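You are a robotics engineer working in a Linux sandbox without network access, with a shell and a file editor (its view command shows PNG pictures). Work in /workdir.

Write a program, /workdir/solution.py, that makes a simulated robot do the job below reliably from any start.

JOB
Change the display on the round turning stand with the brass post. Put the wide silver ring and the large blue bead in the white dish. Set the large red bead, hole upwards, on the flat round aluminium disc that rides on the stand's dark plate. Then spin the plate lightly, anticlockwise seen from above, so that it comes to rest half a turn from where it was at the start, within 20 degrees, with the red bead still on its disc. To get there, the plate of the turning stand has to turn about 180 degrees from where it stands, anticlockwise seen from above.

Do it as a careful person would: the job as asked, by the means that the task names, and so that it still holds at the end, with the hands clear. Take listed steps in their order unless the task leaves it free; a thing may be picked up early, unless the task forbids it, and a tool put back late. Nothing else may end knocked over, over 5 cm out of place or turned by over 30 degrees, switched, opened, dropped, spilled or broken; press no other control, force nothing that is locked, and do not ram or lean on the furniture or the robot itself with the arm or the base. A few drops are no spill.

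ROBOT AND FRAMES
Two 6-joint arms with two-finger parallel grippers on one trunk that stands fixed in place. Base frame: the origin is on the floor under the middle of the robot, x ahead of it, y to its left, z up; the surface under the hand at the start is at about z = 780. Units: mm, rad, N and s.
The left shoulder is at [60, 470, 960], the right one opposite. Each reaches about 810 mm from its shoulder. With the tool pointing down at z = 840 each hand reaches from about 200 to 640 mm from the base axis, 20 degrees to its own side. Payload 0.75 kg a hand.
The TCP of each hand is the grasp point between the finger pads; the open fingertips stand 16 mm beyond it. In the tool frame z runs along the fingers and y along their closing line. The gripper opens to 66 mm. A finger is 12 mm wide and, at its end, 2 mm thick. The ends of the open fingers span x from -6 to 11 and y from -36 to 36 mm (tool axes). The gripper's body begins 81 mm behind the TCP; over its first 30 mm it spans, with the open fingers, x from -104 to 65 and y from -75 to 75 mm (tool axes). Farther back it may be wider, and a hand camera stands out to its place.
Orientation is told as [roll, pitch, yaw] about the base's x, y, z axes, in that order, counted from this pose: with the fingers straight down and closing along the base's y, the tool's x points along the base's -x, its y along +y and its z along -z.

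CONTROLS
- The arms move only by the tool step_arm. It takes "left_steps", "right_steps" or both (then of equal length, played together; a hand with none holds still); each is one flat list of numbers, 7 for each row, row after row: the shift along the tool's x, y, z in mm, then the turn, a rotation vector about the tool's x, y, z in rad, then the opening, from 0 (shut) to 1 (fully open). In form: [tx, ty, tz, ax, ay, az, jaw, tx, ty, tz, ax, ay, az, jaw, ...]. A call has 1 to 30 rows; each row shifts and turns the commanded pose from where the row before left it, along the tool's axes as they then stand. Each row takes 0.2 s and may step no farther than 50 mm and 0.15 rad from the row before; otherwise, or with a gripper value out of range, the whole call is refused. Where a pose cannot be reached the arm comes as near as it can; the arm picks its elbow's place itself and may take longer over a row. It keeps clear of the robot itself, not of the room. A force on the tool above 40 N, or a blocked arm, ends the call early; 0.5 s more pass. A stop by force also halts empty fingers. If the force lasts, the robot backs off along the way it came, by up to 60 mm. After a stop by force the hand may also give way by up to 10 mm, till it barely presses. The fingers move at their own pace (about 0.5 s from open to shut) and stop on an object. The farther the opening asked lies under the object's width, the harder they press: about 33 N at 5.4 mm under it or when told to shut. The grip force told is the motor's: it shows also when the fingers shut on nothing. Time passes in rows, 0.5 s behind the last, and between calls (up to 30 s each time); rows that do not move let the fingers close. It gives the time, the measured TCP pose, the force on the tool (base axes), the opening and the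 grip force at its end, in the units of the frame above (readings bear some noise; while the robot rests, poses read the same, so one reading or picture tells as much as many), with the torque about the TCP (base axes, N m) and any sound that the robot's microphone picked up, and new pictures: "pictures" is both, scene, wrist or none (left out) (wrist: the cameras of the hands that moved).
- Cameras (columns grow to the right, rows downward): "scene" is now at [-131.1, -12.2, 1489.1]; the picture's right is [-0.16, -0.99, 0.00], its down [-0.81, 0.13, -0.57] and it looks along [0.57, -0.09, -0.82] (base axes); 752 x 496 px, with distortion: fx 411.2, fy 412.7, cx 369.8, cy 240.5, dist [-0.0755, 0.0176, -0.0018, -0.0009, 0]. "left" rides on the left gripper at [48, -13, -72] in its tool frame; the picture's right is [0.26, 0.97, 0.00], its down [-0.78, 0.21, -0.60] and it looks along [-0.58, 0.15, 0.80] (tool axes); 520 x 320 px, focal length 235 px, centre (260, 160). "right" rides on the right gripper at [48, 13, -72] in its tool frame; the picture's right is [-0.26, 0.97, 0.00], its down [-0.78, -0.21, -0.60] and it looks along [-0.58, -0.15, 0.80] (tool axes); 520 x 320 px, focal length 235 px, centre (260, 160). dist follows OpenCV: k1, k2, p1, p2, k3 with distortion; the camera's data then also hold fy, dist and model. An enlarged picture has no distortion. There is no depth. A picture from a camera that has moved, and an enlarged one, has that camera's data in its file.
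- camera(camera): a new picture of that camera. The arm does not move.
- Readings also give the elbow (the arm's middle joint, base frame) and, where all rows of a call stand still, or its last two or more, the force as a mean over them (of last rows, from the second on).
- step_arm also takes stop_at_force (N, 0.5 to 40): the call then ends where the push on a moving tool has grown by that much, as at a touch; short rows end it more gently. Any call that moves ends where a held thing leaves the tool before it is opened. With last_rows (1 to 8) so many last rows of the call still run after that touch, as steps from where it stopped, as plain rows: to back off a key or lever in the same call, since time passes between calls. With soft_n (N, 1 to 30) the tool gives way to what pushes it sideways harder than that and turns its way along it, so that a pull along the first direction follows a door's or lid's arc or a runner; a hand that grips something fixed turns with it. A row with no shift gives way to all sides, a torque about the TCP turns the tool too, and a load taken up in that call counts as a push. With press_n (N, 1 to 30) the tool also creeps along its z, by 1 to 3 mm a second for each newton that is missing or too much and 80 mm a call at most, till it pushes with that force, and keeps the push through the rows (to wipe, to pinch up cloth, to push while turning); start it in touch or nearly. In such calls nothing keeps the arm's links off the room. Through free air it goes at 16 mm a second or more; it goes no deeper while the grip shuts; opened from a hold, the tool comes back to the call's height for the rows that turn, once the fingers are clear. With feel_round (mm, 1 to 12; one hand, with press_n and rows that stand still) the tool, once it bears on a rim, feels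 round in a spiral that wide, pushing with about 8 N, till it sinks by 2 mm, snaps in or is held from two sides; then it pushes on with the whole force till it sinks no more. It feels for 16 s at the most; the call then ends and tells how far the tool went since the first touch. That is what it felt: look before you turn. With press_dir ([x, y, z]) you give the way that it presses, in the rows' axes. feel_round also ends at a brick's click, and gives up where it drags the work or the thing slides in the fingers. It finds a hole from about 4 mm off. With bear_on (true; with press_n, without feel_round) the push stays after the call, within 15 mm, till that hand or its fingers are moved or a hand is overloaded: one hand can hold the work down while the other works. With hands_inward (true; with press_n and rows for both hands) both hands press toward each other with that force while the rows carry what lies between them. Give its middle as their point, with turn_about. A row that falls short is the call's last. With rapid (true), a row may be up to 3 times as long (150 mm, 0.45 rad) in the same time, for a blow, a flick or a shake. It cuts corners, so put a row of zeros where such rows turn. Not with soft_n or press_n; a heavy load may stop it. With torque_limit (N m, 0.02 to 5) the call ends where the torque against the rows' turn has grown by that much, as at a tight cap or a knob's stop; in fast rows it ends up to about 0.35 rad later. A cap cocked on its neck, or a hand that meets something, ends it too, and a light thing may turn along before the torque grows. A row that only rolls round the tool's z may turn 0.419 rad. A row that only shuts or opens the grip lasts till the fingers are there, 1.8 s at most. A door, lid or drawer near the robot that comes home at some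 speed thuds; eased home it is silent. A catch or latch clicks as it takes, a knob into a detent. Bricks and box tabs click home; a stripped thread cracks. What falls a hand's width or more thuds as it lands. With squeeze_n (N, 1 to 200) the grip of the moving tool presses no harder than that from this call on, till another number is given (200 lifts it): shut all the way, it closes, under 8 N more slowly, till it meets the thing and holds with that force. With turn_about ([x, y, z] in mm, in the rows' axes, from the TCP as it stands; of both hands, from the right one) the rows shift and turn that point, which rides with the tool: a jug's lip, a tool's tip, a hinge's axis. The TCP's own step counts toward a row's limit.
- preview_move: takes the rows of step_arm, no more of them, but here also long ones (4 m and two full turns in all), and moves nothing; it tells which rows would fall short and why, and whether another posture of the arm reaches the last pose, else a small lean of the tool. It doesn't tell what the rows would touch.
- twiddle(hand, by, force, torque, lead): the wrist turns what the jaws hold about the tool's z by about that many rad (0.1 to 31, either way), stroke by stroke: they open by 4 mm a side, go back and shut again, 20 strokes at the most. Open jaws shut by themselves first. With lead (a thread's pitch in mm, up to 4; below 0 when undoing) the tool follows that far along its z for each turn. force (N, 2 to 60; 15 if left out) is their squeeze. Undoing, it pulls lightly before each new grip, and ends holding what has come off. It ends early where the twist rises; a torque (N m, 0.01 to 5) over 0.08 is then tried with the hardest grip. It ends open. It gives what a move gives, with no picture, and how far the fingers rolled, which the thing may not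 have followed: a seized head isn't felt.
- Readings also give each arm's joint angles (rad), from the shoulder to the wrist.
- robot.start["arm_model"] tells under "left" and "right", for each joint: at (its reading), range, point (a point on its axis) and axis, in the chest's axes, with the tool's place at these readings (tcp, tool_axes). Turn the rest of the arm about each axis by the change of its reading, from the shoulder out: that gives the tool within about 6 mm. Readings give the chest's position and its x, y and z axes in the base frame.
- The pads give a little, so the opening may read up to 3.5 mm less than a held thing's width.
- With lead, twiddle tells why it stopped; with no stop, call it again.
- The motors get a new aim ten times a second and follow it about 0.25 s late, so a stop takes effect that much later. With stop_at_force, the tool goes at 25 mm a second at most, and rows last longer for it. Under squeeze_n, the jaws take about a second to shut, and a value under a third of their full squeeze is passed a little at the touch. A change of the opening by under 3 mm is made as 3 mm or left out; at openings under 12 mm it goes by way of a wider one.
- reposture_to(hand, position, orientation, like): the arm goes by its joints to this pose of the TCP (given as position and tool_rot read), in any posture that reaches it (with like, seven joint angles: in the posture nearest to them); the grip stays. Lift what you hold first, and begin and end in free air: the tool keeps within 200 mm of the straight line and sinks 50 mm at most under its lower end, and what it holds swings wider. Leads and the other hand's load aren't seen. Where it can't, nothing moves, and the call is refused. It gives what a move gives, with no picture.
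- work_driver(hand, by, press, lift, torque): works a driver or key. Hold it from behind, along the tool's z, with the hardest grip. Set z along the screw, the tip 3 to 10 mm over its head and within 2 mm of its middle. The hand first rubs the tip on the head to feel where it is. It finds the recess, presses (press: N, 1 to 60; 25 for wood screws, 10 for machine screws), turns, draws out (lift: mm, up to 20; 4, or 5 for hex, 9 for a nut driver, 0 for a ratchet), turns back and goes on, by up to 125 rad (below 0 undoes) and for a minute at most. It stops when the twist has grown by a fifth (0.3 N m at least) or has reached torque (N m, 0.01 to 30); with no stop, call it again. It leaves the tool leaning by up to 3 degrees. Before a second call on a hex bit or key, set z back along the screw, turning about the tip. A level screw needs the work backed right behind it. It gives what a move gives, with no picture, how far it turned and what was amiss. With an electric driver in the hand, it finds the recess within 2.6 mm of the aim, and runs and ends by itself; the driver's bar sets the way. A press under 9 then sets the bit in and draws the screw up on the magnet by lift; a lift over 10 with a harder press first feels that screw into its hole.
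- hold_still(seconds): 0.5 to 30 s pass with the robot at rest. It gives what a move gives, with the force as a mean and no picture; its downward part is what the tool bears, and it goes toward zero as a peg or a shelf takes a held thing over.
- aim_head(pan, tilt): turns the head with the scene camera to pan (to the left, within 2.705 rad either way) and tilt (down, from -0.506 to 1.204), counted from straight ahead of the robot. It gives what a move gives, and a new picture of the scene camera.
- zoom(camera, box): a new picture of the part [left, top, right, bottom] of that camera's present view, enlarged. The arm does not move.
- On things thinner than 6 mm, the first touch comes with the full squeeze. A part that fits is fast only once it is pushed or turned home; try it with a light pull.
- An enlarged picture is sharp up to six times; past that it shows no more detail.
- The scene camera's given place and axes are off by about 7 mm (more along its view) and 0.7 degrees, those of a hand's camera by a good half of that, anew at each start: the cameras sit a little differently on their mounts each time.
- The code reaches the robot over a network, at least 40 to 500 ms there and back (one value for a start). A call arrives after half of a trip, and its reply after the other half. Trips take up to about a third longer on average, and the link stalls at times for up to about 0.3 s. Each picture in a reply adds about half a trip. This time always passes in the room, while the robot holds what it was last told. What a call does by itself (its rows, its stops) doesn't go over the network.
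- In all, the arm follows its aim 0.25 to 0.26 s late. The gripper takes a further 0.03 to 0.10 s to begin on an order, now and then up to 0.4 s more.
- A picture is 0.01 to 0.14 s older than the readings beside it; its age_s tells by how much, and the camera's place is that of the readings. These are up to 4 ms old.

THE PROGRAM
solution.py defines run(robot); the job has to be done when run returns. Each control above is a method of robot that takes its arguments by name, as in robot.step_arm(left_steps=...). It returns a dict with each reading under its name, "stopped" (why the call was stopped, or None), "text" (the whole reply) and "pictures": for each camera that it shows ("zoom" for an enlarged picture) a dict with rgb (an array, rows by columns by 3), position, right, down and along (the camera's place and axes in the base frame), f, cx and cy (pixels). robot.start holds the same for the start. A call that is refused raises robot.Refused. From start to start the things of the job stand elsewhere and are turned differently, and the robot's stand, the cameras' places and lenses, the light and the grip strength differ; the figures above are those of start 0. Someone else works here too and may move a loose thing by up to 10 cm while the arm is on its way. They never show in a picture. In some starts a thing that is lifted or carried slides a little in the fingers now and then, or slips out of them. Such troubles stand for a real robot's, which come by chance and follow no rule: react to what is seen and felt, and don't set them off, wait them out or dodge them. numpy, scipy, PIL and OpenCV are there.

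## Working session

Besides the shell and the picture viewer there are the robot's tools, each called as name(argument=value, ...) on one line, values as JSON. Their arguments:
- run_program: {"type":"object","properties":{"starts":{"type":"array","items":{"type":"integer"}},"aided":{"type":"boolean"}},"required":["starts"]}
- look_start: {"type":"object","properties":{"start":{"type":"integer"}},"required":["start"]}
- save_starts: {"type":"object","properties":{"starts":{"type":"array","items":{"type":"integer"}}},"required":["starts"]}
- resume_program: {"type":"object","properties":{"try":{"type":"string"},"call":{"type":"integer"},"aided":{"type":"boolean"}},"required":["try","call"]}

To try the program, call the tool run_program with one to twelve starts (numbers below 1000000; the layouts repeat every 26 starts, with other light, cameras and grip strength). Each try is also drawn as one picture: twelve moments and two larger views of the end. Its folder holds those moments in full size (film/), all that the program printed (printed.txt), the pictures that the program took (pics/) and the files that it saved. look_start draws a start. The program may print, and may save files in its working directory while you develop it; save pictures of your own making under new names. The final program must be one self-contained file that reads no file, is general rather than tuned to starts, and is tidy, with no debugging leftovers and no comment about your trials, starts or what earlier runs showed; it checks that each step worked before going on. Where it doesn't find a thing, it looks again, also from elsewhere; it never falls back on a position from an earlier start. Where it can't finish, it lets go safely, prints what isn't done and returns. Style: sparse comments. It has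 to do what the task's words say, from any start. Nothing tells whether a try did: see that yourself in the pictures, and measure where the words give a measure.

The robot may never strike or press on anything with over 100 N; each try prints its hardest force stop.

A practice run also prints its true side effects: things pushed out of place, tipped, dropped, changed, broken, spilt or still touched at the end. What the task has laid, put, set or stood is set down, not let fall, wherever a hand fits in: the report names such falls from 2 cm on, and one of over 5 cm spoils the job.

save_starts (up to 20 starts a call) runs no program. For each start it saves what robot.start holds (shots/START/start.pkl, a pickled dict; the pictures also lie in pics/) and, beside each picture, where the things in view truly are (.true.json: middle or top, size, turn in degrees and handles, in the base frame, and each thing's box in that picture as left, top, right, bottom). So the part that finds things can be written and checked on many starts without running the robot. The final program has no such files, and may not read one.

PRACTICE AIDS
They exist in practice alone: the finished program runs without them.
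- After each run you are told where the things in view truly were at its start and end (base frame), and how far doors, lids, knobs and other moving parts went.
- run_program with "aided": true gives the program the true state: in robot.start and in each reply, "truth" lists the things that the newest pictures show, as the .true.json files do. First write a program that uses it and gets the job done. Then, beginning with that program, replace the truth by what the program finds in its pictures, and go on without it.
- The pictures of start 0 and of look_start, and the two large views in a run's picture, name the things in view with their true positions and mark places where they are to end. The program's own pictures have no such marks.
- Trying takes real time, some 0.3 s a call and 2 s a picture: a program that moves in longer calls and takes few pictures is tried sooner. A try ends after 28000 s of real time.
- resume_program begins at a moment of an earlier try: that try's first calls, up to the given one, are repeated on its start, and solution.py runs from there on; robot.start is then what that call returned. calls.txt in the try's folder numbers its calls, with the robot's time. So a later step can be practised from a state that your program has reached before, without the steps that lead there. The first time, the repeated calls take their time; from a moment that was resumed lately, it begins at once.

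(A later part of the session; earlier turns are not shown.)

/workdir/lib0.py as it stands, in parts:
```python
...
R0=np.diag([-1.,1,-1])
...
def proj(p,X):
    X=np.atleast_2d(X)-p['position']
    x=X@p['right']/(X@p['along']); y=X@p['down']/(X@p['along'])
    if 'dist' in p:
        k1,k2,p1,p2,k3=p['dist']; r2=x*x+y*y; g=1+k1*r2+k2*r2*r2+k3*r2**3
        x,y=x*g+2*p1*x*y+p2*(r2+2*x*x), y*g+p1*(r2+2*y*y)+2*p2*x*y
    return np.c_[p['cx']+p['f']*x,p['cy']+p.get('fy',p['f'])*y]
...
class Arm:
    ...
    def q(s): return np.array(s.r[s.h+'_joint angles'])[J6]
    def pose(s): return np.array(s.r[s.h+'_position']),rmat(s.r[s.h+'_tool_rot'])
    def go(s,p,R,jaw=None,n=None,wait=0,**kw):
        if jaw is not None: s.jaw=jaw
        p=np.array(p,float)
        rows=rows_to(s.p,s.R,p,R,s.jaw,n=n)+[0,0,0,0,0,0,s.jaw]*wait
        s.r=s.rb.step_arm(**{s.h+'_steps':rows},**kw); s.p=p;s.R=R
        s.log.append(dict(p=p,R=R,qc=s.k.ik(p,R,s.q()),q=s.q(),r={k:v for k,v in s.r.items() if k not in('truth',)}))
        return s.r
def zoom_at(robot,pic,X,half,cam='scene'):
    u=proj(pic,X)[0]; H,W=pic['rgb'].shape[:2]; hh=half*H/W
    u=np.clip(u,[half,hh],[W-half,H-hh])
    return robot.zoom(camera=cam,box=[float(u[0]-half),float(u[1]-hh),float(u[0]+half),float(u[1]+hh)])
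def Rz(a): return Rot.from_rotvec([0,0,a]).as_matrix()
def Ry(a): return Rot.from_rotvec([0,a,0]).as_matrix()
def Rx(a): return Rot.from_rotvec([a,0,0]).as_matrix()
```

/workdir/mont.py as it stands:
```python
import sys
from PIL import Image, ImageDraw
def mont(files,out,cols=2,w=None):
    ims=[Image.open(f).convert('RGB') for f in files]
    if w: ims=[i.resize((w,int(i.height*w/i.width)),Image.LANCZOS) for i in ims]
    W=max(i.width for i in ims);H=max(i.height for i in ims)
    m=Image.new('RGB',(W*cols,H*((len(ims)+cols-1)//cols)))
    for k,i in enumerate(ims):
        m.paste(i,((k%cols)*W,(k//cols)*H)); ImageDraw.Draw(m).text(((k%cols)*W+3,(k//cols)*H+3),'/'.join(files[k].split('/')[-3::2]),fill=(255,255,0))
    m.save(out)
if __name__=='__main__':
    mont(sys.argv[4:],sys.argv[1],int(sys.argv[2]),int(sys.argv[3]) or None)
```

run_program(starts=[0], aided=true)

```text
start 0: the program ran to its end; ended at 108 s after 65 calls; force stops 0; side effects: none; picture: runs/005_start0/film.png
truly, at the start (base frame, mm): wide silver ring middle [397.0, 33.0, 815.0], turned 145.0 degrees; trinket dish middle [385.0, 229.0, 792.0], turned -16.0 degrees; large blue ceramic bead middle [416.0, -17.0, 819.0], turned -19.0 degrees; large red ceramic bead middle [308.0, -96.0, 787.0], turned 121.0 degrees; aluminium pendant blank middle [321.0, 24.0, 813.0], turned 33.0 degrees; plate of the turning stand middle [360.0, 0.0, 813.0], turned to -0.0 degrees (shut 0.0, open 360.0); turning display stand middle [360.0, 0.0, 790.0], turned -90.0 degrees; start key of the UV lamp middle [565.0, 125.0, 869.0], slid to -0.0 (shut 0.0, open 2.0); tray of the UV lamp middle [565.0, 165.0, 802.0], slid to 0.0 (shut 0.0, open 92.0); UV resin lamp middle [595.0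, 165.0, 824.0], turned -90.0 degrees; mould of pink resin gel middle [505.0, 300.0, 788.0], turned -90.0 degrees; silver flower link middle [559.0, -202.0, 789.0], turned -114.0 degrees; silver flower link middle [558.0, -215.0, 787.0], turned -48.0 degrees; spool of rust brown waxed thread middle [610.0, -255.0, 805.0], turned -90.0 degrees; bead box middle [630.0, -300.0, 805.0], turned -90.0 degrees; lever of the embossing press middle [577.0, 452.0, 1015.0], turned to -0.0 degrees (shut 0.0, open 76.0)
truly, at the end (base frame, mm): wide silver ring middle [397.0, 33.0, 815.0], turned 145.0 degrees; trinket dish middle [385.0, 229.0, 792.0], turned -16.0 degrees; large blue ceramic bead middle [416.0, -17.0, 819.0], turned -19.0 degrees; large red ceramic bead middle [308.0, -96.0, 787.0], turned 121.0 degrees; aluminium pendant blank middle [321.0, 24.0, 813.0], turned 33.0 degrees; plate of the turning stand middle [360.0, 0.0, 813.0], turned to -0.0 degrees (shut 0.0, open 360.0); turning display stand middle [360.0, 0.0, 790.0], turned -90.0 degrees; start key of the UV lamp middle [565.0, 125.0, 869.0], slid to -0.0 (shut 0.0, open 2.0); tray of the UV lamp middle [565.0, 165.0, 802.0], slid to 0.0 (shut 0.0, open 92.0); UV resin lamp middle [595.0, 165.0, 824.0], turned -90.0 degrees; mould of pink resin gel middle [505.0, 300.0, 788.0], turned -90.0 degrees; silver flower link middle [558.0, -215.0, 787.0], turned -48.0 degrees; silver flower link middle [559.0, -202.0, 789.0], turned -114.0 degrees; spool of rust brown waxed thread middle [610.0, -255.0, 805.0], turned -90.0 degrees; brass bangle middle [330.0, -600.0, 784.0], turned -90.0 degrees; spool of purple and white waxed thread middle [611.0, -356.0, 805.0], turned -90.0 degrees
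truly, parts that move: plate of the turning stand turns from 0 (shut) to 360 (open) degrees: -0 at the start, -0 to -0 on the way, -0 at the end; start key of the UV lamp slides from 0 (shut) to 2 (open) mm: -0 at the start, -0 to -0 on the way, -0 at the end; tray of the UV lamp slides from 0 (shut) to 92 (open) mm: 0 at the start, 0 to 0 on the way, 0 at the end; lever of the embossing press turns from 0 (shut) to 76 (open) degrees: -0 at the start, -0 to -0 on the way, -0 at the end
1 [  0.    0.1 -12.1] [ 0.0023  0.0252  0.0007 -0.0077  0.0001  0.005 ] [0.91, -1.11, -5.89]
     3 [  0.2  -0.3 -10.9] [ 0.0043  0.0232 -0.0013 -0.0077  0.0021  0.005 ] [1.98, -2.4, -4.93]
(0, 0, 5) [ -0.7   0.6 -13.5] [ 0.0043  0.0247  0.004  -0.0077 -0.0017  0.005 ]
     0.5 [ -0.4   0.5 -13.1] [ 0.0043  0.0247  0.004  -0.0077  0.0003  0.005 ] [-0.68, 1.1, -7.18]
     0.5 [ -0.3   0.4 -12.6] [ 0.0043  0.0247  0.003  -0.0077  0.0003  0.005 ] [-0.06, 0.45, -6.62]
     1 [ -0.2   0.3 -12. ] [ 0.0023  0.0227  0.003  -0.0077  0.0003  0.005 ] [0.41, -0.86, -5.8]
     3 [ -0.1   0.  -10.6] [ 0.0043  0.0207  0.001  -0.0077  0.0003  0.005 ] [1.93, -2.36, -4.57]
(0, 0, -5) [ 0.2 -0.5 -7.1] [ 0.0043  0.0192 -0.0083 -0.0077  0.0071  0.005 ]
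     0.5 [ 0.2 -0.5 -7.1] [ 0.0043  0.0192 -0.0083 -0.0077  0.0071  0.005 ] [8.97, -13.51, 2.38]
     0.5 [ 0.1 -0.4 -7. ] [ 0.0043  0.0192 -0.0063 -0.0077  0.0071  0.005 ] [8.38, -12.54, 2.5]
     1 [ 0.1 -0.3 -6.9] [ 0.0043  0.0182 -0.0063 -0.0077  0.0071  0.005 ] [7.66, -11.79, 2.08]
     3 [ 0.1 -0.2 -6.7] [ 0.0023  0.0182 -0.0043 -0.0077  0.0051  0.005 ] [6.82, -10.14, 1.22]
(0, 0, -5) [ 0.2 -0.3 -4.8] [ 0.0023  0.0145 -0.0081 -0.0077  0.0056  0.005 ]
     0.5 [ 0.2 -0.2 -4.9] [ 0.0023  0.0145 -0.0061 -0.0077  0.0056  0.005 ] [6.56, -10.05, 2.51]
     0.5 [ 0.2 -0.2 -4.8] [ 0.0023  0.0145 -0.0061 -0.0077  0.0056  0.005 ] [5.88, -8.66, 1.99]
     1 [ 0.2 -0.1 -4.8] [ 0.0023  0.0145 -0.0061 -0.0077  0.0056  0.005 ] [5.21, -7.88, 1.62]
     3 [ 0.2  0.  -4.7] [ 0.0023  0.0125 -0.0061 -0.0077  0.0056  0.005 ] [4.47, -6.92, 1.08]
(0, 0, -5) [ 0.3 -0.5 -2.2] [ 0.0023  0.0104 -0.0105 -0.0057  0.0091  0.005 ]
     0.5 [ 0.2 -0.5 -2.3] [ 0.0023  0.0104 -0.0095 -0.0057  0.0071  0.005 ] [5.89, -10.0, 3.71]
     0.5 [ 0.2 -0.4 -2.4] [ 0.0023  0.0104 -0.0095 -0.0057  0.0071  0.005 ] [5.49, -9.28, 3.83]
     1 [ 0.2 -0.2 -2.5] [ 0.0023  0.0104 -0.0075 -0.0057  0.0071  0.005 ] [4.81, -8.25, 2.95]
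     3 [ 0.2  0.  -2.7] [ 0.0023  0.0104 -0.0075 -0.0057  0.0071  0.005 ] [3.89, -6.82, 2.13]
(0, 0, -5) [ 0.5 -0.4 -0.9] [ 0.0023  0.0061 -0.0094 -0.0057  0.0083  0.005 ]
     0.5 [ 0.5 -0.2 -1.2] [ 0.0023  0.0061 -0.0084 -0.0057  0.0083  0.005 ] [6.29, -9.83, 4.13]
     0.5 [ 0.5 -0.1 -1.3] [ 0.0003  0.0061 -0.0084 -0.0057  0.0063  0.005 ] [5.11, -8.52, 3.75]
     1 [ 0.2  0.1 -1.2] [ 0.0003  0.0061 -0.0064 -0.0057  0.0063  0.005 ] [4.86, -7.61, 2.96]
     3 [ 0.2  0.3 -1.4] [ 0.0003  0.0061 -0.0044 -0.0057  0.0063  0.005 ] [3.74, -5.85, 2.17]
```

```bash
cd /workdir; head -32 runs/005_start0/printed.txt; cd runs/005_start0/pics;  python3 /workdir/mont.py /workdir/pics/a.png 2 0 *zoom.png
```

```text
(0, 0, 30) [ 0.4  0.7 -2. ] [ 0.0003  0.0011  0.005  -0.0077 -0.0031  0.0029]
     0.5 [ 0.3  0.9 -1. ] [ 0.0003  0.0011  0.002  -0.0077  0.0009  0.0029] [-7.45, 12.2, -6.09]
     0.5 [ 0.3  0.7 -0.8] [ 0.0003  0.0011  0.002  -0.0077  0.0009  0.0029] [-6.72, 10.92, -5.6]
     1 [ 0.3  0.6 -0.6] [ 0.0023  0.0011  0.     -0.0077  0.0009  0.0029] [-5.88, 9.36, -4.81]
     3 [ 0.4  0.1 -0.4] [ 0.0023  0.0011  0.     -0.0077  0.0009  0.0029] [-2.96, 5.1, -2.57]
(0, 0, -30) [0.5 0.7 6.3] [ 0.0023 -0.0086 -0.0075 -0.0077  0.0101  0.003 ]
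     0.5 [0.2 0.8 5.2] [ 0.0023 -0.0066 -0.0035 -0.0077  0.0071  0.003 ] [3.66, -4.52, 5.47]
     0.5 [0.1 0.9 4.9] [ 0.0023 -0.0066 -0.0035 -0.0077  0.0071  0.003 ] [3.0, -3.97, 4.87]
     1 [0.2 0.9 4.6] [ 0.0023 -0.0066 -0.0025 -0.0077  0.0051  0.003 ] [2.46, -3.01, 4.27]
     3 [0.  1.  3.7] [ 0.0023 -0.0066 -0.0005 -0.0077  0.0051  0.003 ] [1.42, -1.77, 3.47]
(30, 0, 0) [-2.9  0.2  3.6] [ 0.0065 -0.0146  0.0133 -0.0077 -0.0048  0.0112]
     0.5 [-2.  -0.2  3.7] [ 0.0065 -0.0106  0.0083 -0.0077 -0.0008  0.0092] [-13.07, 16.41, -5.11]
     0.5 [-1.9 -0.2  3.7] [ 0.0065 -0.0106  0.0063 -0.0077 -0.0008  0.0092] [-11.62, 15.16, -4.38]
     1 [-1.7 -0.3  3.8] [ 0.0055 -0.0106  0.0063 -0.0077 -0.0008  0.0092] [-10.61, 13.47, -3.77]
     3 [-1.5 -0.2  3.8] [ 0.0055 -0.0096  0.0043 -0.0077 -0.0008  0.0092] [-8.95, 11.2, -2.81]
(-30, 0, 0) [  1.4  -0.2 -12. ] [ 0.0003  0.0334 -0.0145 -0.0077  0.0101  0.003 ]
     0.5 [  0.7   0.1 -12.2] [ 0.0023  0.0294 -0.0095 -0.0077  0.0071  0.003 ] [13.75, -18.93, 1.84]
     0.5 [  0.6   0.2 -12.1] [ 0.0023  0.0294 -0.0095 -0.0077  0.0071  0.003 ] [12.84, -17.78, 1.49]
     1 [  0.5   0.2 -12. ] [ 0.0023  0.0284 -0.0075 -0.0077  0.0071  0.003 ] [12.18, -16.79, 1.07]
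     3 [  0.3   0.2 -11.8] [ 0.0023  0.0264 -0.0035 -0.0077  0.0051  0.003 ] [12.37, -17.17, 1.29]
(0, 0, 5) [ -0.3   0.9 -14.9] [ 0.0023  0.0285  0.0029 -0.0077  0.0006  0.005 ]
     0.5 [ -0.3   0.6 -14.5] [ 0.0023  0.0285  0.0029 -0.0077  0.0006  0.005 ] [0.48, -0.03, -7.76]
     0.5 [ -0.3   0.5 -14. ] [ 0.0023  0.0265  0.0009 -0.0077  0.0006  0.005 ] [0.83, -1.22, -6.83]
     1 [ -0.1   0.4 -13.2] [ 0.0023  0.0265  0.0009 -0.0077  0.0006  0.005 ] [1.63, -1.94, -6.47]
     3 [  0.1   0.  -11.9] [ 0.0023  0.0245 -0.0011 -0.0077  0.0016  0.005 ] [2.42, -3.22, -5.15]
(0, 0, 5) [ -0.2   0.4 -14.1] [ 0.0023  0.0262  0.0027 -0.0077 -0.0009  0.005 ]
     0.5 [  0.    0.3 -13.3] [ 0.0023  0.0262  0.0027 -0.0077  0.0001  0.005 ] [-0.46, 0.75, -7.28]
     0.5 [  0.    0.2 -12.8] [ 0.0023  0.0252  0.0007 -0.0077  0.0001  0.005 ] [0.14, 0.0, -6.53]
     1 [  0.    0.1 -12.1] [ 0.0023  0.0252  0.0007 -0.0077  0.0001  0.005 ] [0.91, -1.11, -5.89]
     3 [  0.2  -0.3 -10.9] [ 0.0043  0.0232 -0.0013 -0.0077  0.0021  0.005 ] [1.98, -2.4, -4.93]
(0, 0, 5) [ -0.7   0.6 -13.5] [ 0.0043  0.0247  0.004  -0.0077 -0.0017  0.005 ]
     0.5 [ -0.4   0.5 -13.1] [ 0.0043  0.0247  0.004  -0.0077  0.0003  0.005 ] [-0.68, 1.1, -7.18]
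```

View /workdir/pics/a.png

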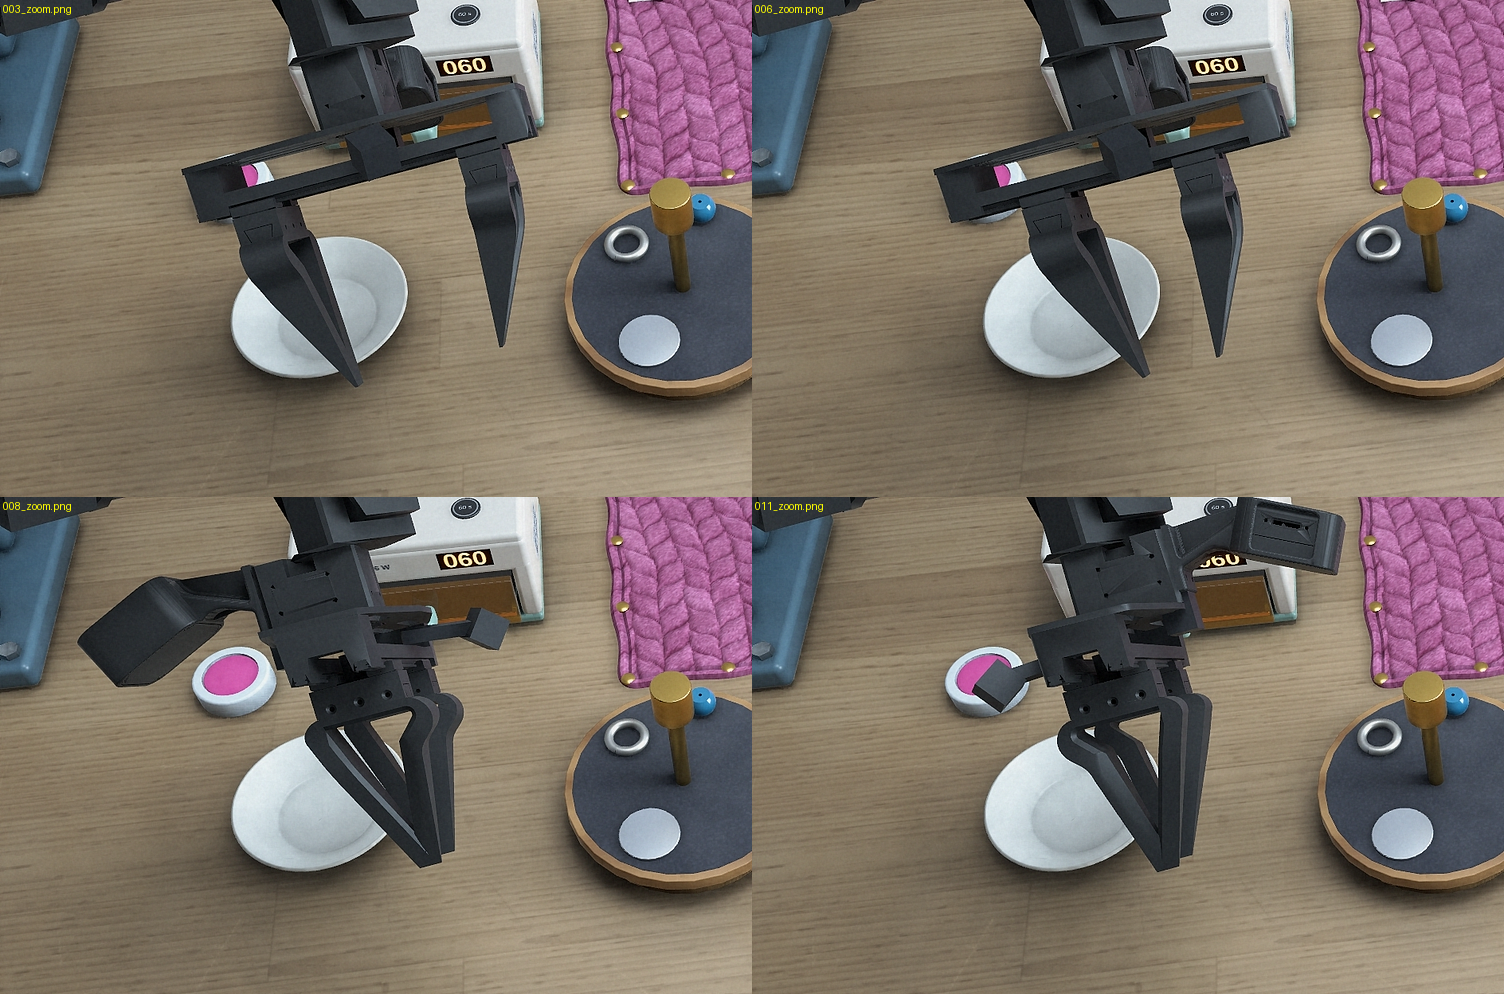

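```bash
cd /workdir; cat > dev.py <<'E'
import json,numpy as np,cv2
from lib0 import *
def load(path):
    p=json.load(open(path.replace('.png','.json')))
    for k in('position','right','down','along','dist'):
        if k in p:p[k]=np.array(p[k],float)
    p['rgb']=cv2.imread(path)[:,:,::-1].copy(); return p
def rect(p,c,half,z,res=0.25):
    g=np.arange(-half,half+res/2,res); Y,X=np.meshgrid(c[1]-g,c[0]-g)
    u=proj(p,np.c_[X.ravel(),Y.ravel(),np.full(X.size,z)]).astype(np.float32)-0.5
    return cv2.remap(p['rgb'],u[:,0].reshape(X.shape),u[:,1].reshape(X.shape),cv2.INTER_LINEAR)
def save(n,im): cv2.imwrite(n,im[:,:,::-1])
def hit(p,u,z):
    u=np.atleast_2d(u).astype(float); d=p['along']+((u[:,0]-p['cx'])/p['f'])[:,None]*p['right']+((u[:,1]-p['cy'])/p['f'])[:,None]*p['down']
    return p['position']+d*((z-p['position'][2])/d[:,2])[:,None]
E
python3 - <<'E'
from dev import *
p=load('runs/003_start0/pics/001_zoom.png')
print(hit(p,[[397,282]],812),hit(p,[[292,201]],815),hit(p,[[335,380]],815),hit(p,[[699,414]],787),hit(p,[[431,135]],819))
c=hit(p,[[397,282]],812)[0]
im=rect(p,c,90,812,0.2); save('pics/a.png',im)
from scipy.optimize import least_squares
g=im.astype(float); s=cv2.GaussianBlur(g[...,0]-g[...,2],(0,0),1)
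pts=[]
for a in np.radians(np.arange(0,360,2)):
    r=np.arange(60,80,0.05); v=cv2.remap(s.astype(np.float32),(450-r*np.sin(a)/0.2).astype(np.float32)[None],(450-r*np.cos(a)/0.2).astype(np.float32)[None],cv2.INTER_LINEAR)[0]
    k=np.argmax(np.gradient(cv2.GaussianBlur(v[None],(0,0),3)[0])); pts.append([r[k]*np.cos(a),r[k]*np.sin(a)])
pts=np.array(pts)
f=least_squares(lambda x:np.linalg.norm(pts-x[:2],axis=1)-x[2],[0,0,70],loss='cauchy',f_scale=0.3);print(f.x,c[:2]+f.x[:2]);print(np.round(f.fun[30:150],1))
C=c[:2]+f.x[:2]
for z in (900,902,904,905,906,908,910): print(z,proj(p,[[*C,z]]),hit(p,[[335,107],[412,107]],z)[:,1])
print([ (z,proj(p,[[C[0]-12,C[1],z]])) for z in (875,880,885)], hit(p,[[383,270],[411,270]],816))
E
```

```text
[[358.18168127  -4.81713914 812.        ]] [[396.41189614  27.84265739 815.        ]] [[319.54426119  19.44866523 815.        ]] [[ 304.66717022 -100.90896637  787.        ]] [[414.85776351 -23.20168004 819.        ]]
[ 0.6131065  -0.29876402 70.27116293] [358.79478777  -5.11590316]
[-0.   0.2  0.2  0.  -0.1 -0.1 -0.1  0.1  0.3  0.  -0.  -0.2 -0.1 -0.
  0.2  0.1 -0.1 -0.1 -0.2 -0.1  0.   0.2 -0.  -0.2 -0.2 -0.2 -0.1  0.2
  0.1 -0.1 -0.2 -0.2 -0.1  0.1  0.1 -0.1 -0.2 -0.2 -0.1 -0.   0.1  0.
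 -0.1 -0.1 -0.2 -0.1  0.1  0.2  0.  -0.1 -0.2 -0.1  0.   0.2  0.1 -0.
 -0.1 -0.1  0.   0.2  0.2  0.  -0.  -0.1 -0.1  0.1  0.3  0.2  0.  -0.1
 -0.   0.   0.2  0.3  0.1  0.  -0.1 -0.1  0.1  0.3  0.2  0.  -0.1 -0.1
  0.   0.2  0.2  0.1 -0.  -0.1  0.   0.1  0.3  0.1 -0.1 -0.1 -0.1 -0.
  0.2  0.1 -0.1 -0.1 -0.1 -0.1  0.1  0.2  0.  -0.2 -0.2 -0.1 -0.1  0.2
  0.  -0.1 -0.2 -0.2 -0.1  0.1  0.1 -0.1]
900 [[374.20420046 117.12661631]] [  6.64853143 -17.20845007]
902 [[373.6194535  113.05589741]] [  6.58454049 -17.19144633]
904 [[373.03217477 108.96755361]] [  6.52054955 -17.1744426 ]
905 [[372.73758086 106.91673657]] [  6.48855408 -17.16594073]
906 [[372.44234781 104.8614702 ]] [  6.45655861 -17.15743886]
908 [[371.84995597 100.73753145]] [  6.39256767 -17.14043513]
910 [[371.2549825   96.59562066]] [  6.32857673 -17.12343139]
[(875, array([[384.9610182 , 195.86052293]])), (880, array([[383.57768568, 186.25093677]])), (885, array([[382.17955085, 176.53852361]]))] [[ 3.61062789e+02 -6.46392121e-01  8.16000000e+02]
 [ 3.59546137e+02 -1.00876945e+01  8.16000000e+02]]
```

View /workdir/pics/a.png

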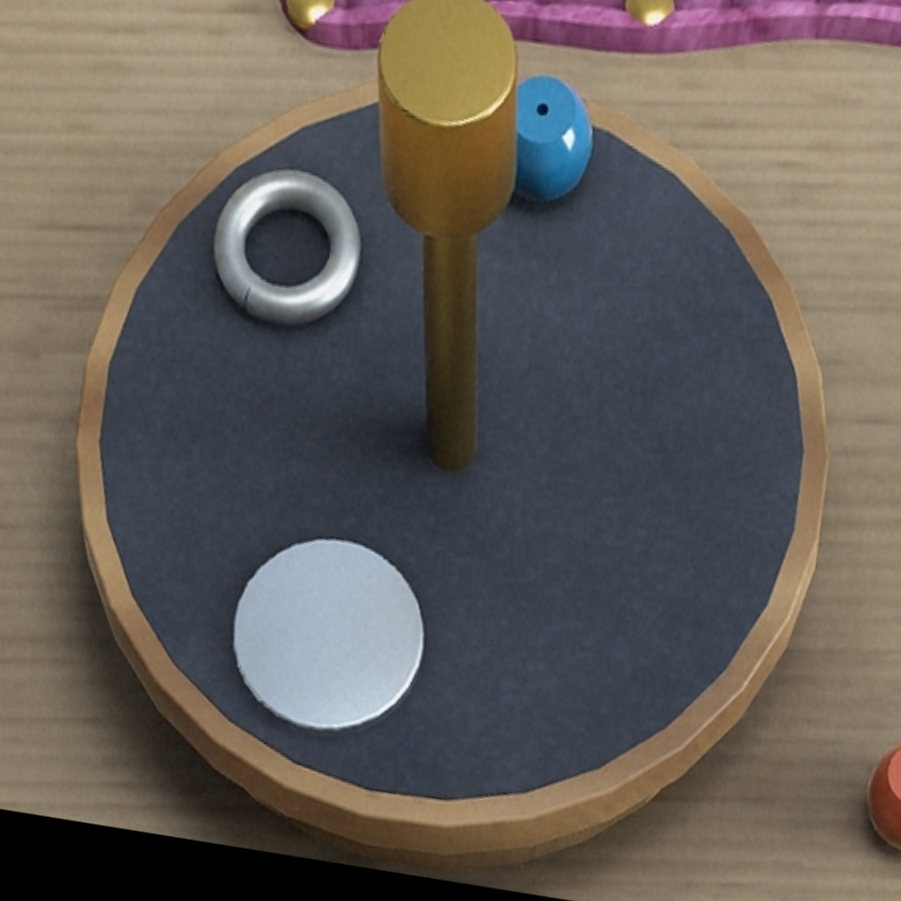

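```bash
cd /workdir; python3 mont.py pics/a.png 4 390 $(for s in 1 2 3 4 5 6 7 8 9 10; do echo shots/$s/pics/000_left.png shots/$s/pics/000_right.png; done)
```

```text
(no output)
```

View /workdir/pics/a.png

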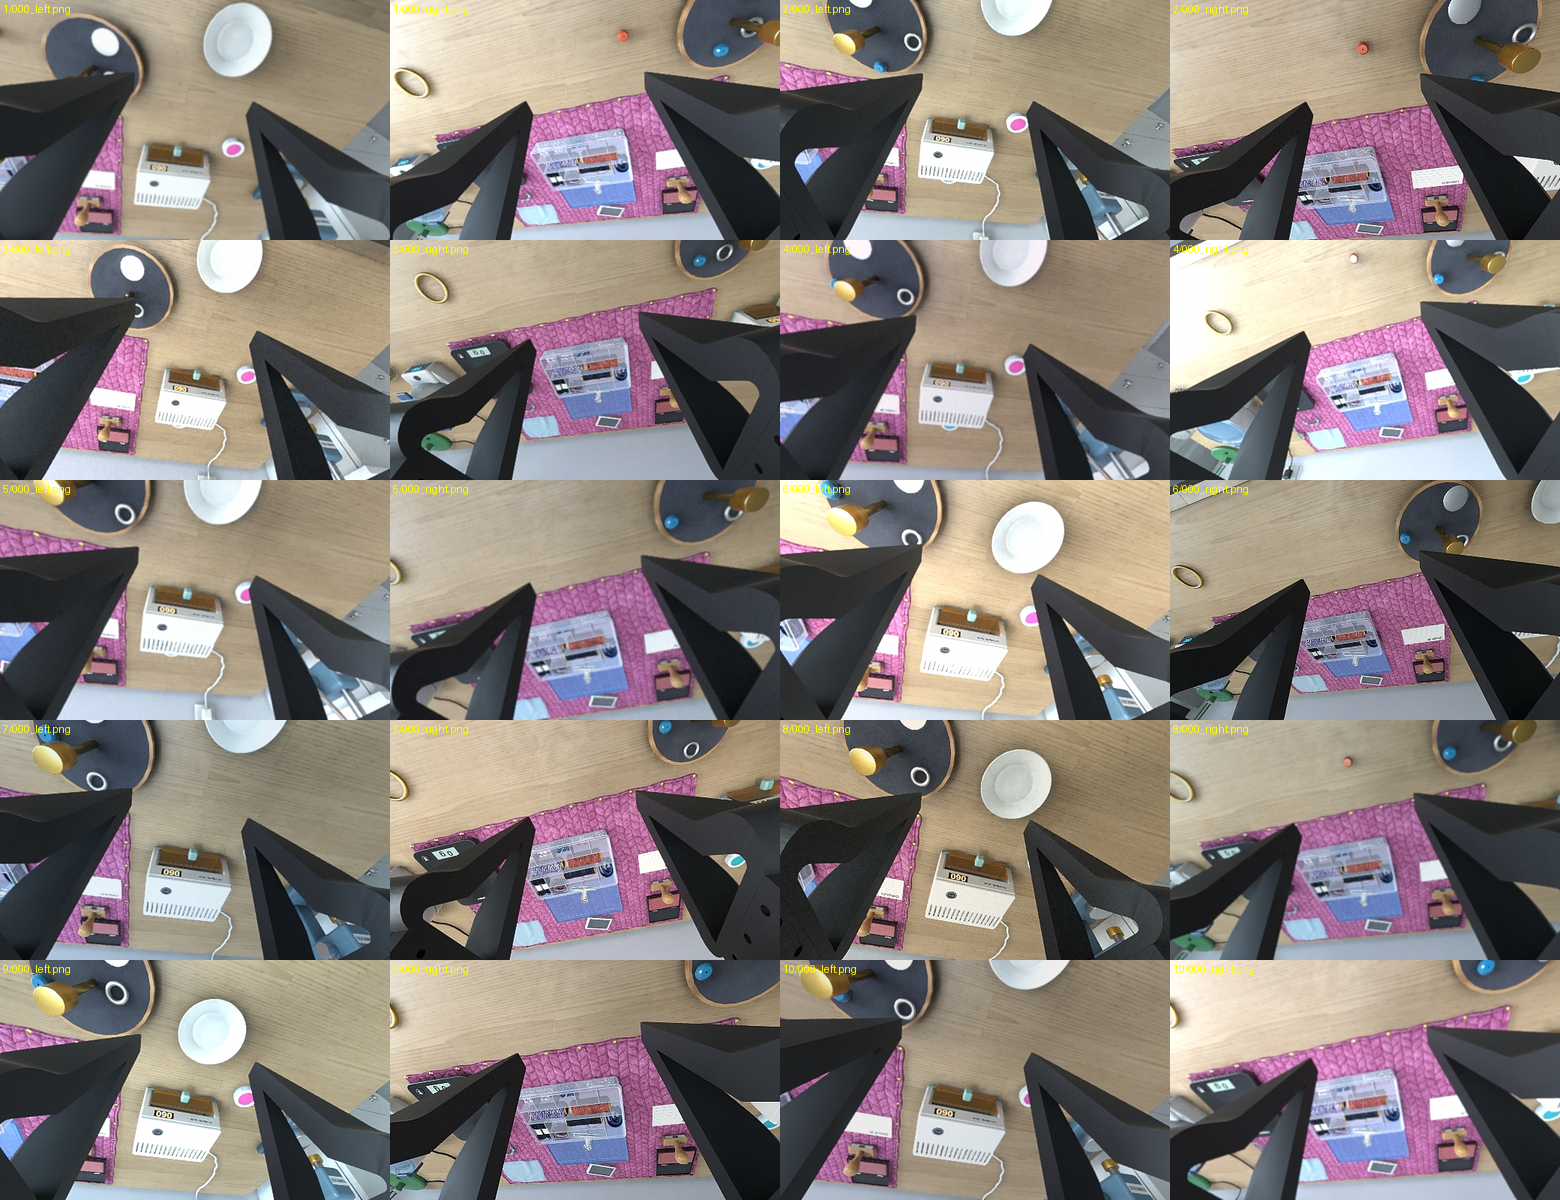

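```bash
cd /workdir; cat lib0.py > solution.py; cat >> solution.py <<'E'
def run(robot):
    np.set_printoptions(precision=4,suppress=True,linewidth=200)
    s=robot.start; sc=s['pictures']['scene']
    T={t['name']:np.array(t['centre']) for t in s['truth']}; C=T['plate of the turning stand']
    A={h:Arm(robot,h) for h in('left','right')}
    D=dict(truth=T,start={k:v for k,v in s.items()})
    for h,sg in(('left',1),('right',-1)): A[h].go([250,sg*360,1000],R0,wait=1)
    D['scene']=zoom_at(robot,sc,C+[0,0,20],70)['pictures']['zoom']
    for h,sg in(('left',1),('right',-1)):
        a=A[h]; D[h+'_f']=[];D[h]=[]
        a.go([300,sg*340,900],Ry(0.3)@R0,wait=1)
        for jaw in(1,0.7,0.4,0.2):
            a.go(a.p,a.R,jaw,wait=4,pictures='wrist')
            z=robot.zoom(camera=h,box=[150,50,370,185.4])['pictures']['zoom']
            D[h+'_f'].append((a.r[h+'_opening'],a.pose(),a.r['pictures'][h],z))
        a.go([300,sg*300,1000],R0,1)
        for d,yaw,tx,ty in [((-10,0,170),0,0,0),((-10,0,140),0,0,0),((-10,0,170),0,0,0),((-10,sg*30,150),-sg*0.8,0,0),((0,sg*30,150),-sg*1.5,0,0),((0,sg*30,150),-sg*1.5,-sg*0.3,0),((-10,0,150),sg*0.8,0,0),((-30,0,150),0,0,-0.3),((20,0,150),0,0,0.3),((-10,0,170),0,0,0),((-10,sg*130,170),-sg*1.57,0,0),((0,sg*150,70),-sg*1.57,0,0)]:
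            a.go(C+d,Ry(ty)@Rx(tx)@Rz(yaw)@R0,wait=3,pictures='wrist')
            D[h].append((a.pose(),a.q(),a.r['pictures'][h],a.log[-1]['qc']))
        D[h+'_rim']=zoom_at(robot,a.r['pictures'][h],C,110,h)['pictures']['zoom']
        a.go(C+[0,sg*150,170],a.R)
        a.go([250,sg*360,1000],R0)
    pickle.dump(D,open('e3.pkl','wb'))
E
```

```text
(no output)
```

run_program(starts=[0,4,6], aided=true)

```text
start 0: the program ran to its end; ended at 97 s after 53 calls; force stops 0; side effects: none; picture: runs/006_start0/film.png
truly, at the start (base frame, mm): wide silver ring middle [397.0, 33.0, 815.0], turned 145.0 degrees; trinket dish middle [385.0, 229.0, 792.0], turned -16.0 degrees; large blue ceramic bead middle [416.0, -17.0, 819.0], turned -19.0 degrees; large red ceramic bead middle [308.0, -96.0, 787.0], turned 121.0 degrees; aluminium pendant blank middle [321.0, 24.0, 813.0], turned 33.0 degrees; plate of the turning stand middle [360.0, 0.0, 813.0], turned to -0.0 degrees (shut 0.0, open 360.0); turning display stand middle [360.0, 0.0, 790.0], turned -90.0 degrees; start key of the UV lamp middle [565.0, 125.0, 869.0], slid to -0.0 (shut 0.0, open 2.0); tray of the UV lamp middle [565.0, 165.0, 802.0], slid to 0.0 (shut 0.0, open 92.0); UV resin lamp middle [595.0, 165.0, 824.0], turned -90.0 degrees; mould of pink resin gel middle [505.0, 300.0, 788.0], turned -90.0 degrees; silver flower link middle [559.0, -202.0, 789.0], turned -114.0 degrees; silver flower link middle [558.0, -215.0, 787.0], turned -48.0 degrees; spool of rust brown waxed thread middle [610.0, -255.0, 805.0], turned -90.0 degrees; bead box middle [630.0, -300.0, 805.0], turned -90.0 degrees; lever of the embossing press middle [577.0, 452.0, 1015.0], turned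 to -0.0 degrees (shut 0.0, open 76.0)
truly, at the end (base frame, mm): wide silver ring middle [397.0, 33.0, 815.0], turned 145.0 degrees; trinket dish middle [385.0, 229.0, 792.0], turned -16.0 degrees; large blue ceramic bead middle [416.0, -17.0, 819.0], turned -19.0 degrees; large red ceramic bead middle [308.0, -96.0, 787.0], turned 121.0 degrees; aluminium pendant blank middle [321.0, 24.0, 813.0], turned 33.0 degrees; plate of the turning stand middle [360.0, 0.0, 813.0], turned to -0.0 degrees (shut 0.0, open 360.0); brass bangle middle [330.0, -600.0, 784.0], turned -90.0 degrees; mould of pink resin gel middle [505.0, 300.0, 788.0], turned -90.0 degrees; lever of the embossing press middle [577.0, 452.0, 1015.0], turned to -0.0 degrees (shut 0.0, open 76.0); ram of the press middle [575.0, 490.0, 927.0], slid to -0.0 (shut 0.0, open 40.0); silver flower link middle [558.0, -215.0, 787.0], turned -48.0 degrees; silver flower link middle [559.0, -202.0, 789.0], turned -114.0 degrees; spool of purple and white waxed thread middle [611.0, -356.0, 805.0], turned -90.0 degrees; turning display stand middle [360.0, 0.0, 790.0], turned -90.0 degrees; start key of the UV lamp middle [565.0, 125.0, 869.0], slid to -0.0 (shut 0.0, open 2.0); spool of rust brown waxed thread middle [610.0, -255.0, 805.0], turned -90.0 degrees
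truly, parts that move: plate of the turning stand turns from 0 (shut) to 360 (open) degrees: -0 at the start, -0 to -0 on the way, -0 at the end; start key of the UV lamp slides from 0 (shut) to 2 (open) mm: -0 at the start, -0 to -0 on the way, -0 at the end; tray of the UV lamp slides from 0 (shut) to 92 (open) mm: 0 at the start, 0 to 0 on the way, 0 at the end; lever of the embossing press turns from 0 (shut) to 76 (open) degrees: -0 at the start, -0 to -0 on the way, -0 at the end; ram of the press slides from 0 (shut) to 40 (open) mm: -0 at the start, -0 to -0 on the way, -0 at the end; bead scale tare button slides from 0 (shut) to 2 (open) mm: -0 at the start, -0 to -0 on the way, -0 at the end

start 4: the program ran to its end; ended at 100 s after 53 calls; force stops 0; side effects: none; picture: runs/006_start4/film.png
truly, at the start (base frame, mm): wide silver ring middle [380.0, 48.0, 815.0], turned -46.0 degrees; trinket dish middle [277.0, 213.0, 792.0], turned -117.0 degrees; large blue ceramic bead middle [381.0, -58.0, 819.0], turned 49.0 degrees; large red ceramic bead middle [299.0, -211.0, 787.0], turned 98.0 degrees; aluminium pendant blank middle [317.0, -21.0, 813.0], turned 40.0 degrees; plate of the turning stand middle [360.0, 0.0, 813.0], turned to -0.0 degrees (shut 0.0, open 360.0); start key of the UV lamp middle [565.0, 125.0, 869.0], slid to -0.0 (shut 0.0, open 2.0); turning display stand middle [360.0, 0.0, 790.0], turned -90.0 degrees; tray of the UV lamp middle [565.0, 165.0, 802.0], slid to 0.0 (shut 0.0, open 92.0); UV resin lamp middle [595.0, 165.0, 824.0], turned -90.0 degrees; mould of pink resin gel middle [505.0, 300.0, 788.0], turned -90.0 degrees; lever of the embossing press middle [577.0, 452.0, 1015.0], turned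 to -0.0 degrees (shut 0.0, open 76.0); silver flower link middle [559.0, -202.0, 789.0], turned -114.0 degrees; ram of the press middle [575.0, 490.0, 927.0], slid to -0.0 (shut 0.0, open 40.0); spool of rust brown waxed thread middle [610.0, -255.0, 805.0], turned -90.0 degrees
truly, at the end (base frame, mm): wide silver ring middle [380.0, 48.0, 815.0], turned -46.0 degrees; trinket dish middle [277.0, 213.0, 792.0], turned -117.0 degrees; large blue ceramic bead middle [381.0, -58.0, 819.0], turned 49.0 degrees; large red ceramic bead middle [299.0, -211.0, 787.0], turned 98.0 degrees; aluminium pendant blank middle [317.0, -21.0, 813.0], turned 40.0 degrees; plate of the turning stand middle [360.0, 0.0, 813.0], turned to -0.0 degrees (shut 0.0, open 360.0); brass bangle middle [330.0, -600.0, 784.0], turned -90.0 degrees; mould of pink resin gel middle [505.0, 300.0, 788.0], turned -90.0 degrees; lever of the embossing press middle [577.0, 452.0, 1015.0], turned to -0.0 degrees (shut 0.0, open 76.0); ram of the press middle [575.0, 490.0, 927.0], slid to -0.0 (shut 0.0, open 40.0); silver flower link middle [559.0, -202.0, 789.0], turned -114.0 degrees; spool of purple and white waxed thread middle [611.0, -356.0, 805.0], turned -90.0 degrees; turning display stand middle [360.0, 0.0, 790.0], turned -90.0 degrees; start key of the UV lamp middle [565.0, 125.0, 869.0], slid to -0.0 (shut 0.0, open 2.0); tray of the UV lamp middle [565.0, 165.0, 802.0], slid to 0.0 (shut 0.0, open 92.0); spool of rust brown waxed thread middle [610.0, -255.0, 805.0], turned -90.0 degrees
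truly, parts that move: plate of the turning stand turns from 0 (shut) to 360 (open) degrees: -0 at the start, -0 to -0 on the way, -0 at the end; start key of the UV lamp slides from 0 (shut) to 2 (open) mm: -0 at the start, -0 to -0 on the way, -0 at the end; tray of the UV lamp slides from 0 (shut) to 92 (open) mm: 0 at the start, 0 to 0 on the way, 0 at the end; lever of the embossing press turns from 0 (shut) to 76 (open) degrees: -0 at the start, -0 to -0 on the way, -0 at the end; ram of the press slides from 0 (shut) to 40 (open) mm: -0 at the start, -0 to -0 on the way, -0 at the end; bead scale tare button slides from 0 (shut) to 2 (open) mm: -0 at the start, -0 to -0 on the way, -0 at the end

start 6: the program ran to its end; ended at 120 s after 53 calls; force stops 0; side effects: none; picture: runs/006_start6/film.png
truly, at the start (base frame, mm): wide silver ring middle [395.0, 40.0, 815.0], turned 49.0 degrees; trinket dish middle [355.0, 207.0, 792.0], turned 36.0 degrees; large blue ceramic bead middle [360.0, -58.0, 819.0], turned -43.0 degrees; large red ceramic bead middle [232.0, -143.0, 787.0], turned 176.0 degrees; aluminium pendant blank middle [319.0, 29.0, 813.0], turned -75.0 degrees; plate of the turning stand middle [360.0, 0.0, 813.0], turned to -0.0 degrees (shut 0.0, open 360.0); turning display stand middle [360.0, 0.0, 790.0], turned -90.0 degrees; start key of the UV lamp middle [565.0, 125.0, 869.0], slid to -0.0 (shut 0.0, open 2.0); tray of the UV lamp middle [565.0, 165.0, 802.0], slid to 0.0 (shut 0.0, open 92.0); UV resin lamp middle [595.0, 165.0, 824.0], turned -90.0 degrees; mould of pink resin gel middle [505.0, 300.0, 788.0], turned -90.0 degrees; lever of the embossing press middle [577.0, 452.0, 1015.0], turned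 to -0.0 degrees (shut 0.0, open 76.0); order card middle [695.0, -45.0, 784.0], turned -90.0 degrees
truly, at the end (base frame, mm): wide silver ring middle [395.0, 40.0, 815.0], turned 49.0 degrees; trinket dish middle [355.0, 207.0, 792.0], turned 36.0 degrees; large blue ceramic bead middle [360.0, -58.0, 819.0], turned -43.0 degrees; large red ceramic bead middle [232.0, -143.0, 787.0], turned 176.0 degrees; aluminium pendant blank middle [319.0, 29.0, 813.0], turned -75.0 degrees; plate of the turning stand middle [360.0, 0.0, 813.0], turned to -0.0 degrees (shut 0.0, open 360.0); brass bangle middle [330.0, -600.0, 784.0], turned -90.0 degrees; mould of pink resin gel middle [505.0, 300.0, 788.0], turned -90.0 degrees; lever of the embossing press middle [577.0, 452.0, 1015.0], turned to -0.0 degrees (shut 0.0, open 76.0); ram of the press middle [575.0, 490.0, 927.0], slid to -0.0 (shut 0.0, open 40.0); spool of purple and white waxed thread middle [611.0, -356.0, 805.0], turned -90.0 degrees; start key of the UV lamp middle [565.0, 125.0, 869.0], slid to -0.0 (shut 0.0, open 2.0); tray of the UV lamp middle [565.0, 165.0, 802.0], slid to 0.0 (shut 0.0, open 92.0); turning display stand middle [360.0, 0.0, 790.0], turned -90.0 degrees; spool of rust brown waxed thread middle [610.0, -255.0, 805.0], turned -90.0 degrees; bead box middle [630.0, -300.0, 805.0], turned -90.0 degrees
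truly, parts that move: plate of the turning stand turns from 0 (shut) to 360 (open) degrees: -0 at the start, -0 to -0 on the way, -0 at the end; start key of the UV lamp slides from 0 (shut) to 2 (open) mm: -0 at the start, -0 to -0 on the way, -0 at the end; tray of the UV lamp slides from 0 (shut) to 92 (open) mm: 0 at the start, 0 to 0 on the way, 0 at the end; lever of the embossing press turns from 0 (shut) to 76 (open) degrees: -0 at the start, -0 to -0 on the way, -0 at the end; ram of the press slides from 0 (shut) to 40 (open) mm: -0 at the start, -0 to -0 on the way, -0 at the end; bead scale tare button slides from 0 (shut) to 2 (open) mm: -0 at the start, -0 to -0 on the way, -0 at the end
```

```bash
cd /workdir; python3 - <<'E'
from dev import *
import pickle
D=pickle.load(open('runs/006_start0/e3.pkl','rb'))
rows=[]
for h in('left','right'):
    print([f[0] for f in D[h+'_f']],{k:v for k,v in D[h+'_f'][0][3].items() if k in('f','cx','cy')})
    rows.append(np.hstack([D[h+'_f'][i][3]['rgb'] for i in (0,1,3)]))
rows.append(np.hstack([D['left_rim']['rgb'],D['right_rim']['rgb'],D['left'][5][2]['rgb']]))
save('pics/a.png',np.vstack(rows))
E
```

```text
[65.9, 46.1, 26.0, 13.0] {'f': 555.1, 'cx': 260.0, 'cy': 260.0}
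[65.9, 46.1, 26.0, 13.0] {'f': 555.1, 'cx': 260.0, 'cy': 260.0}
```

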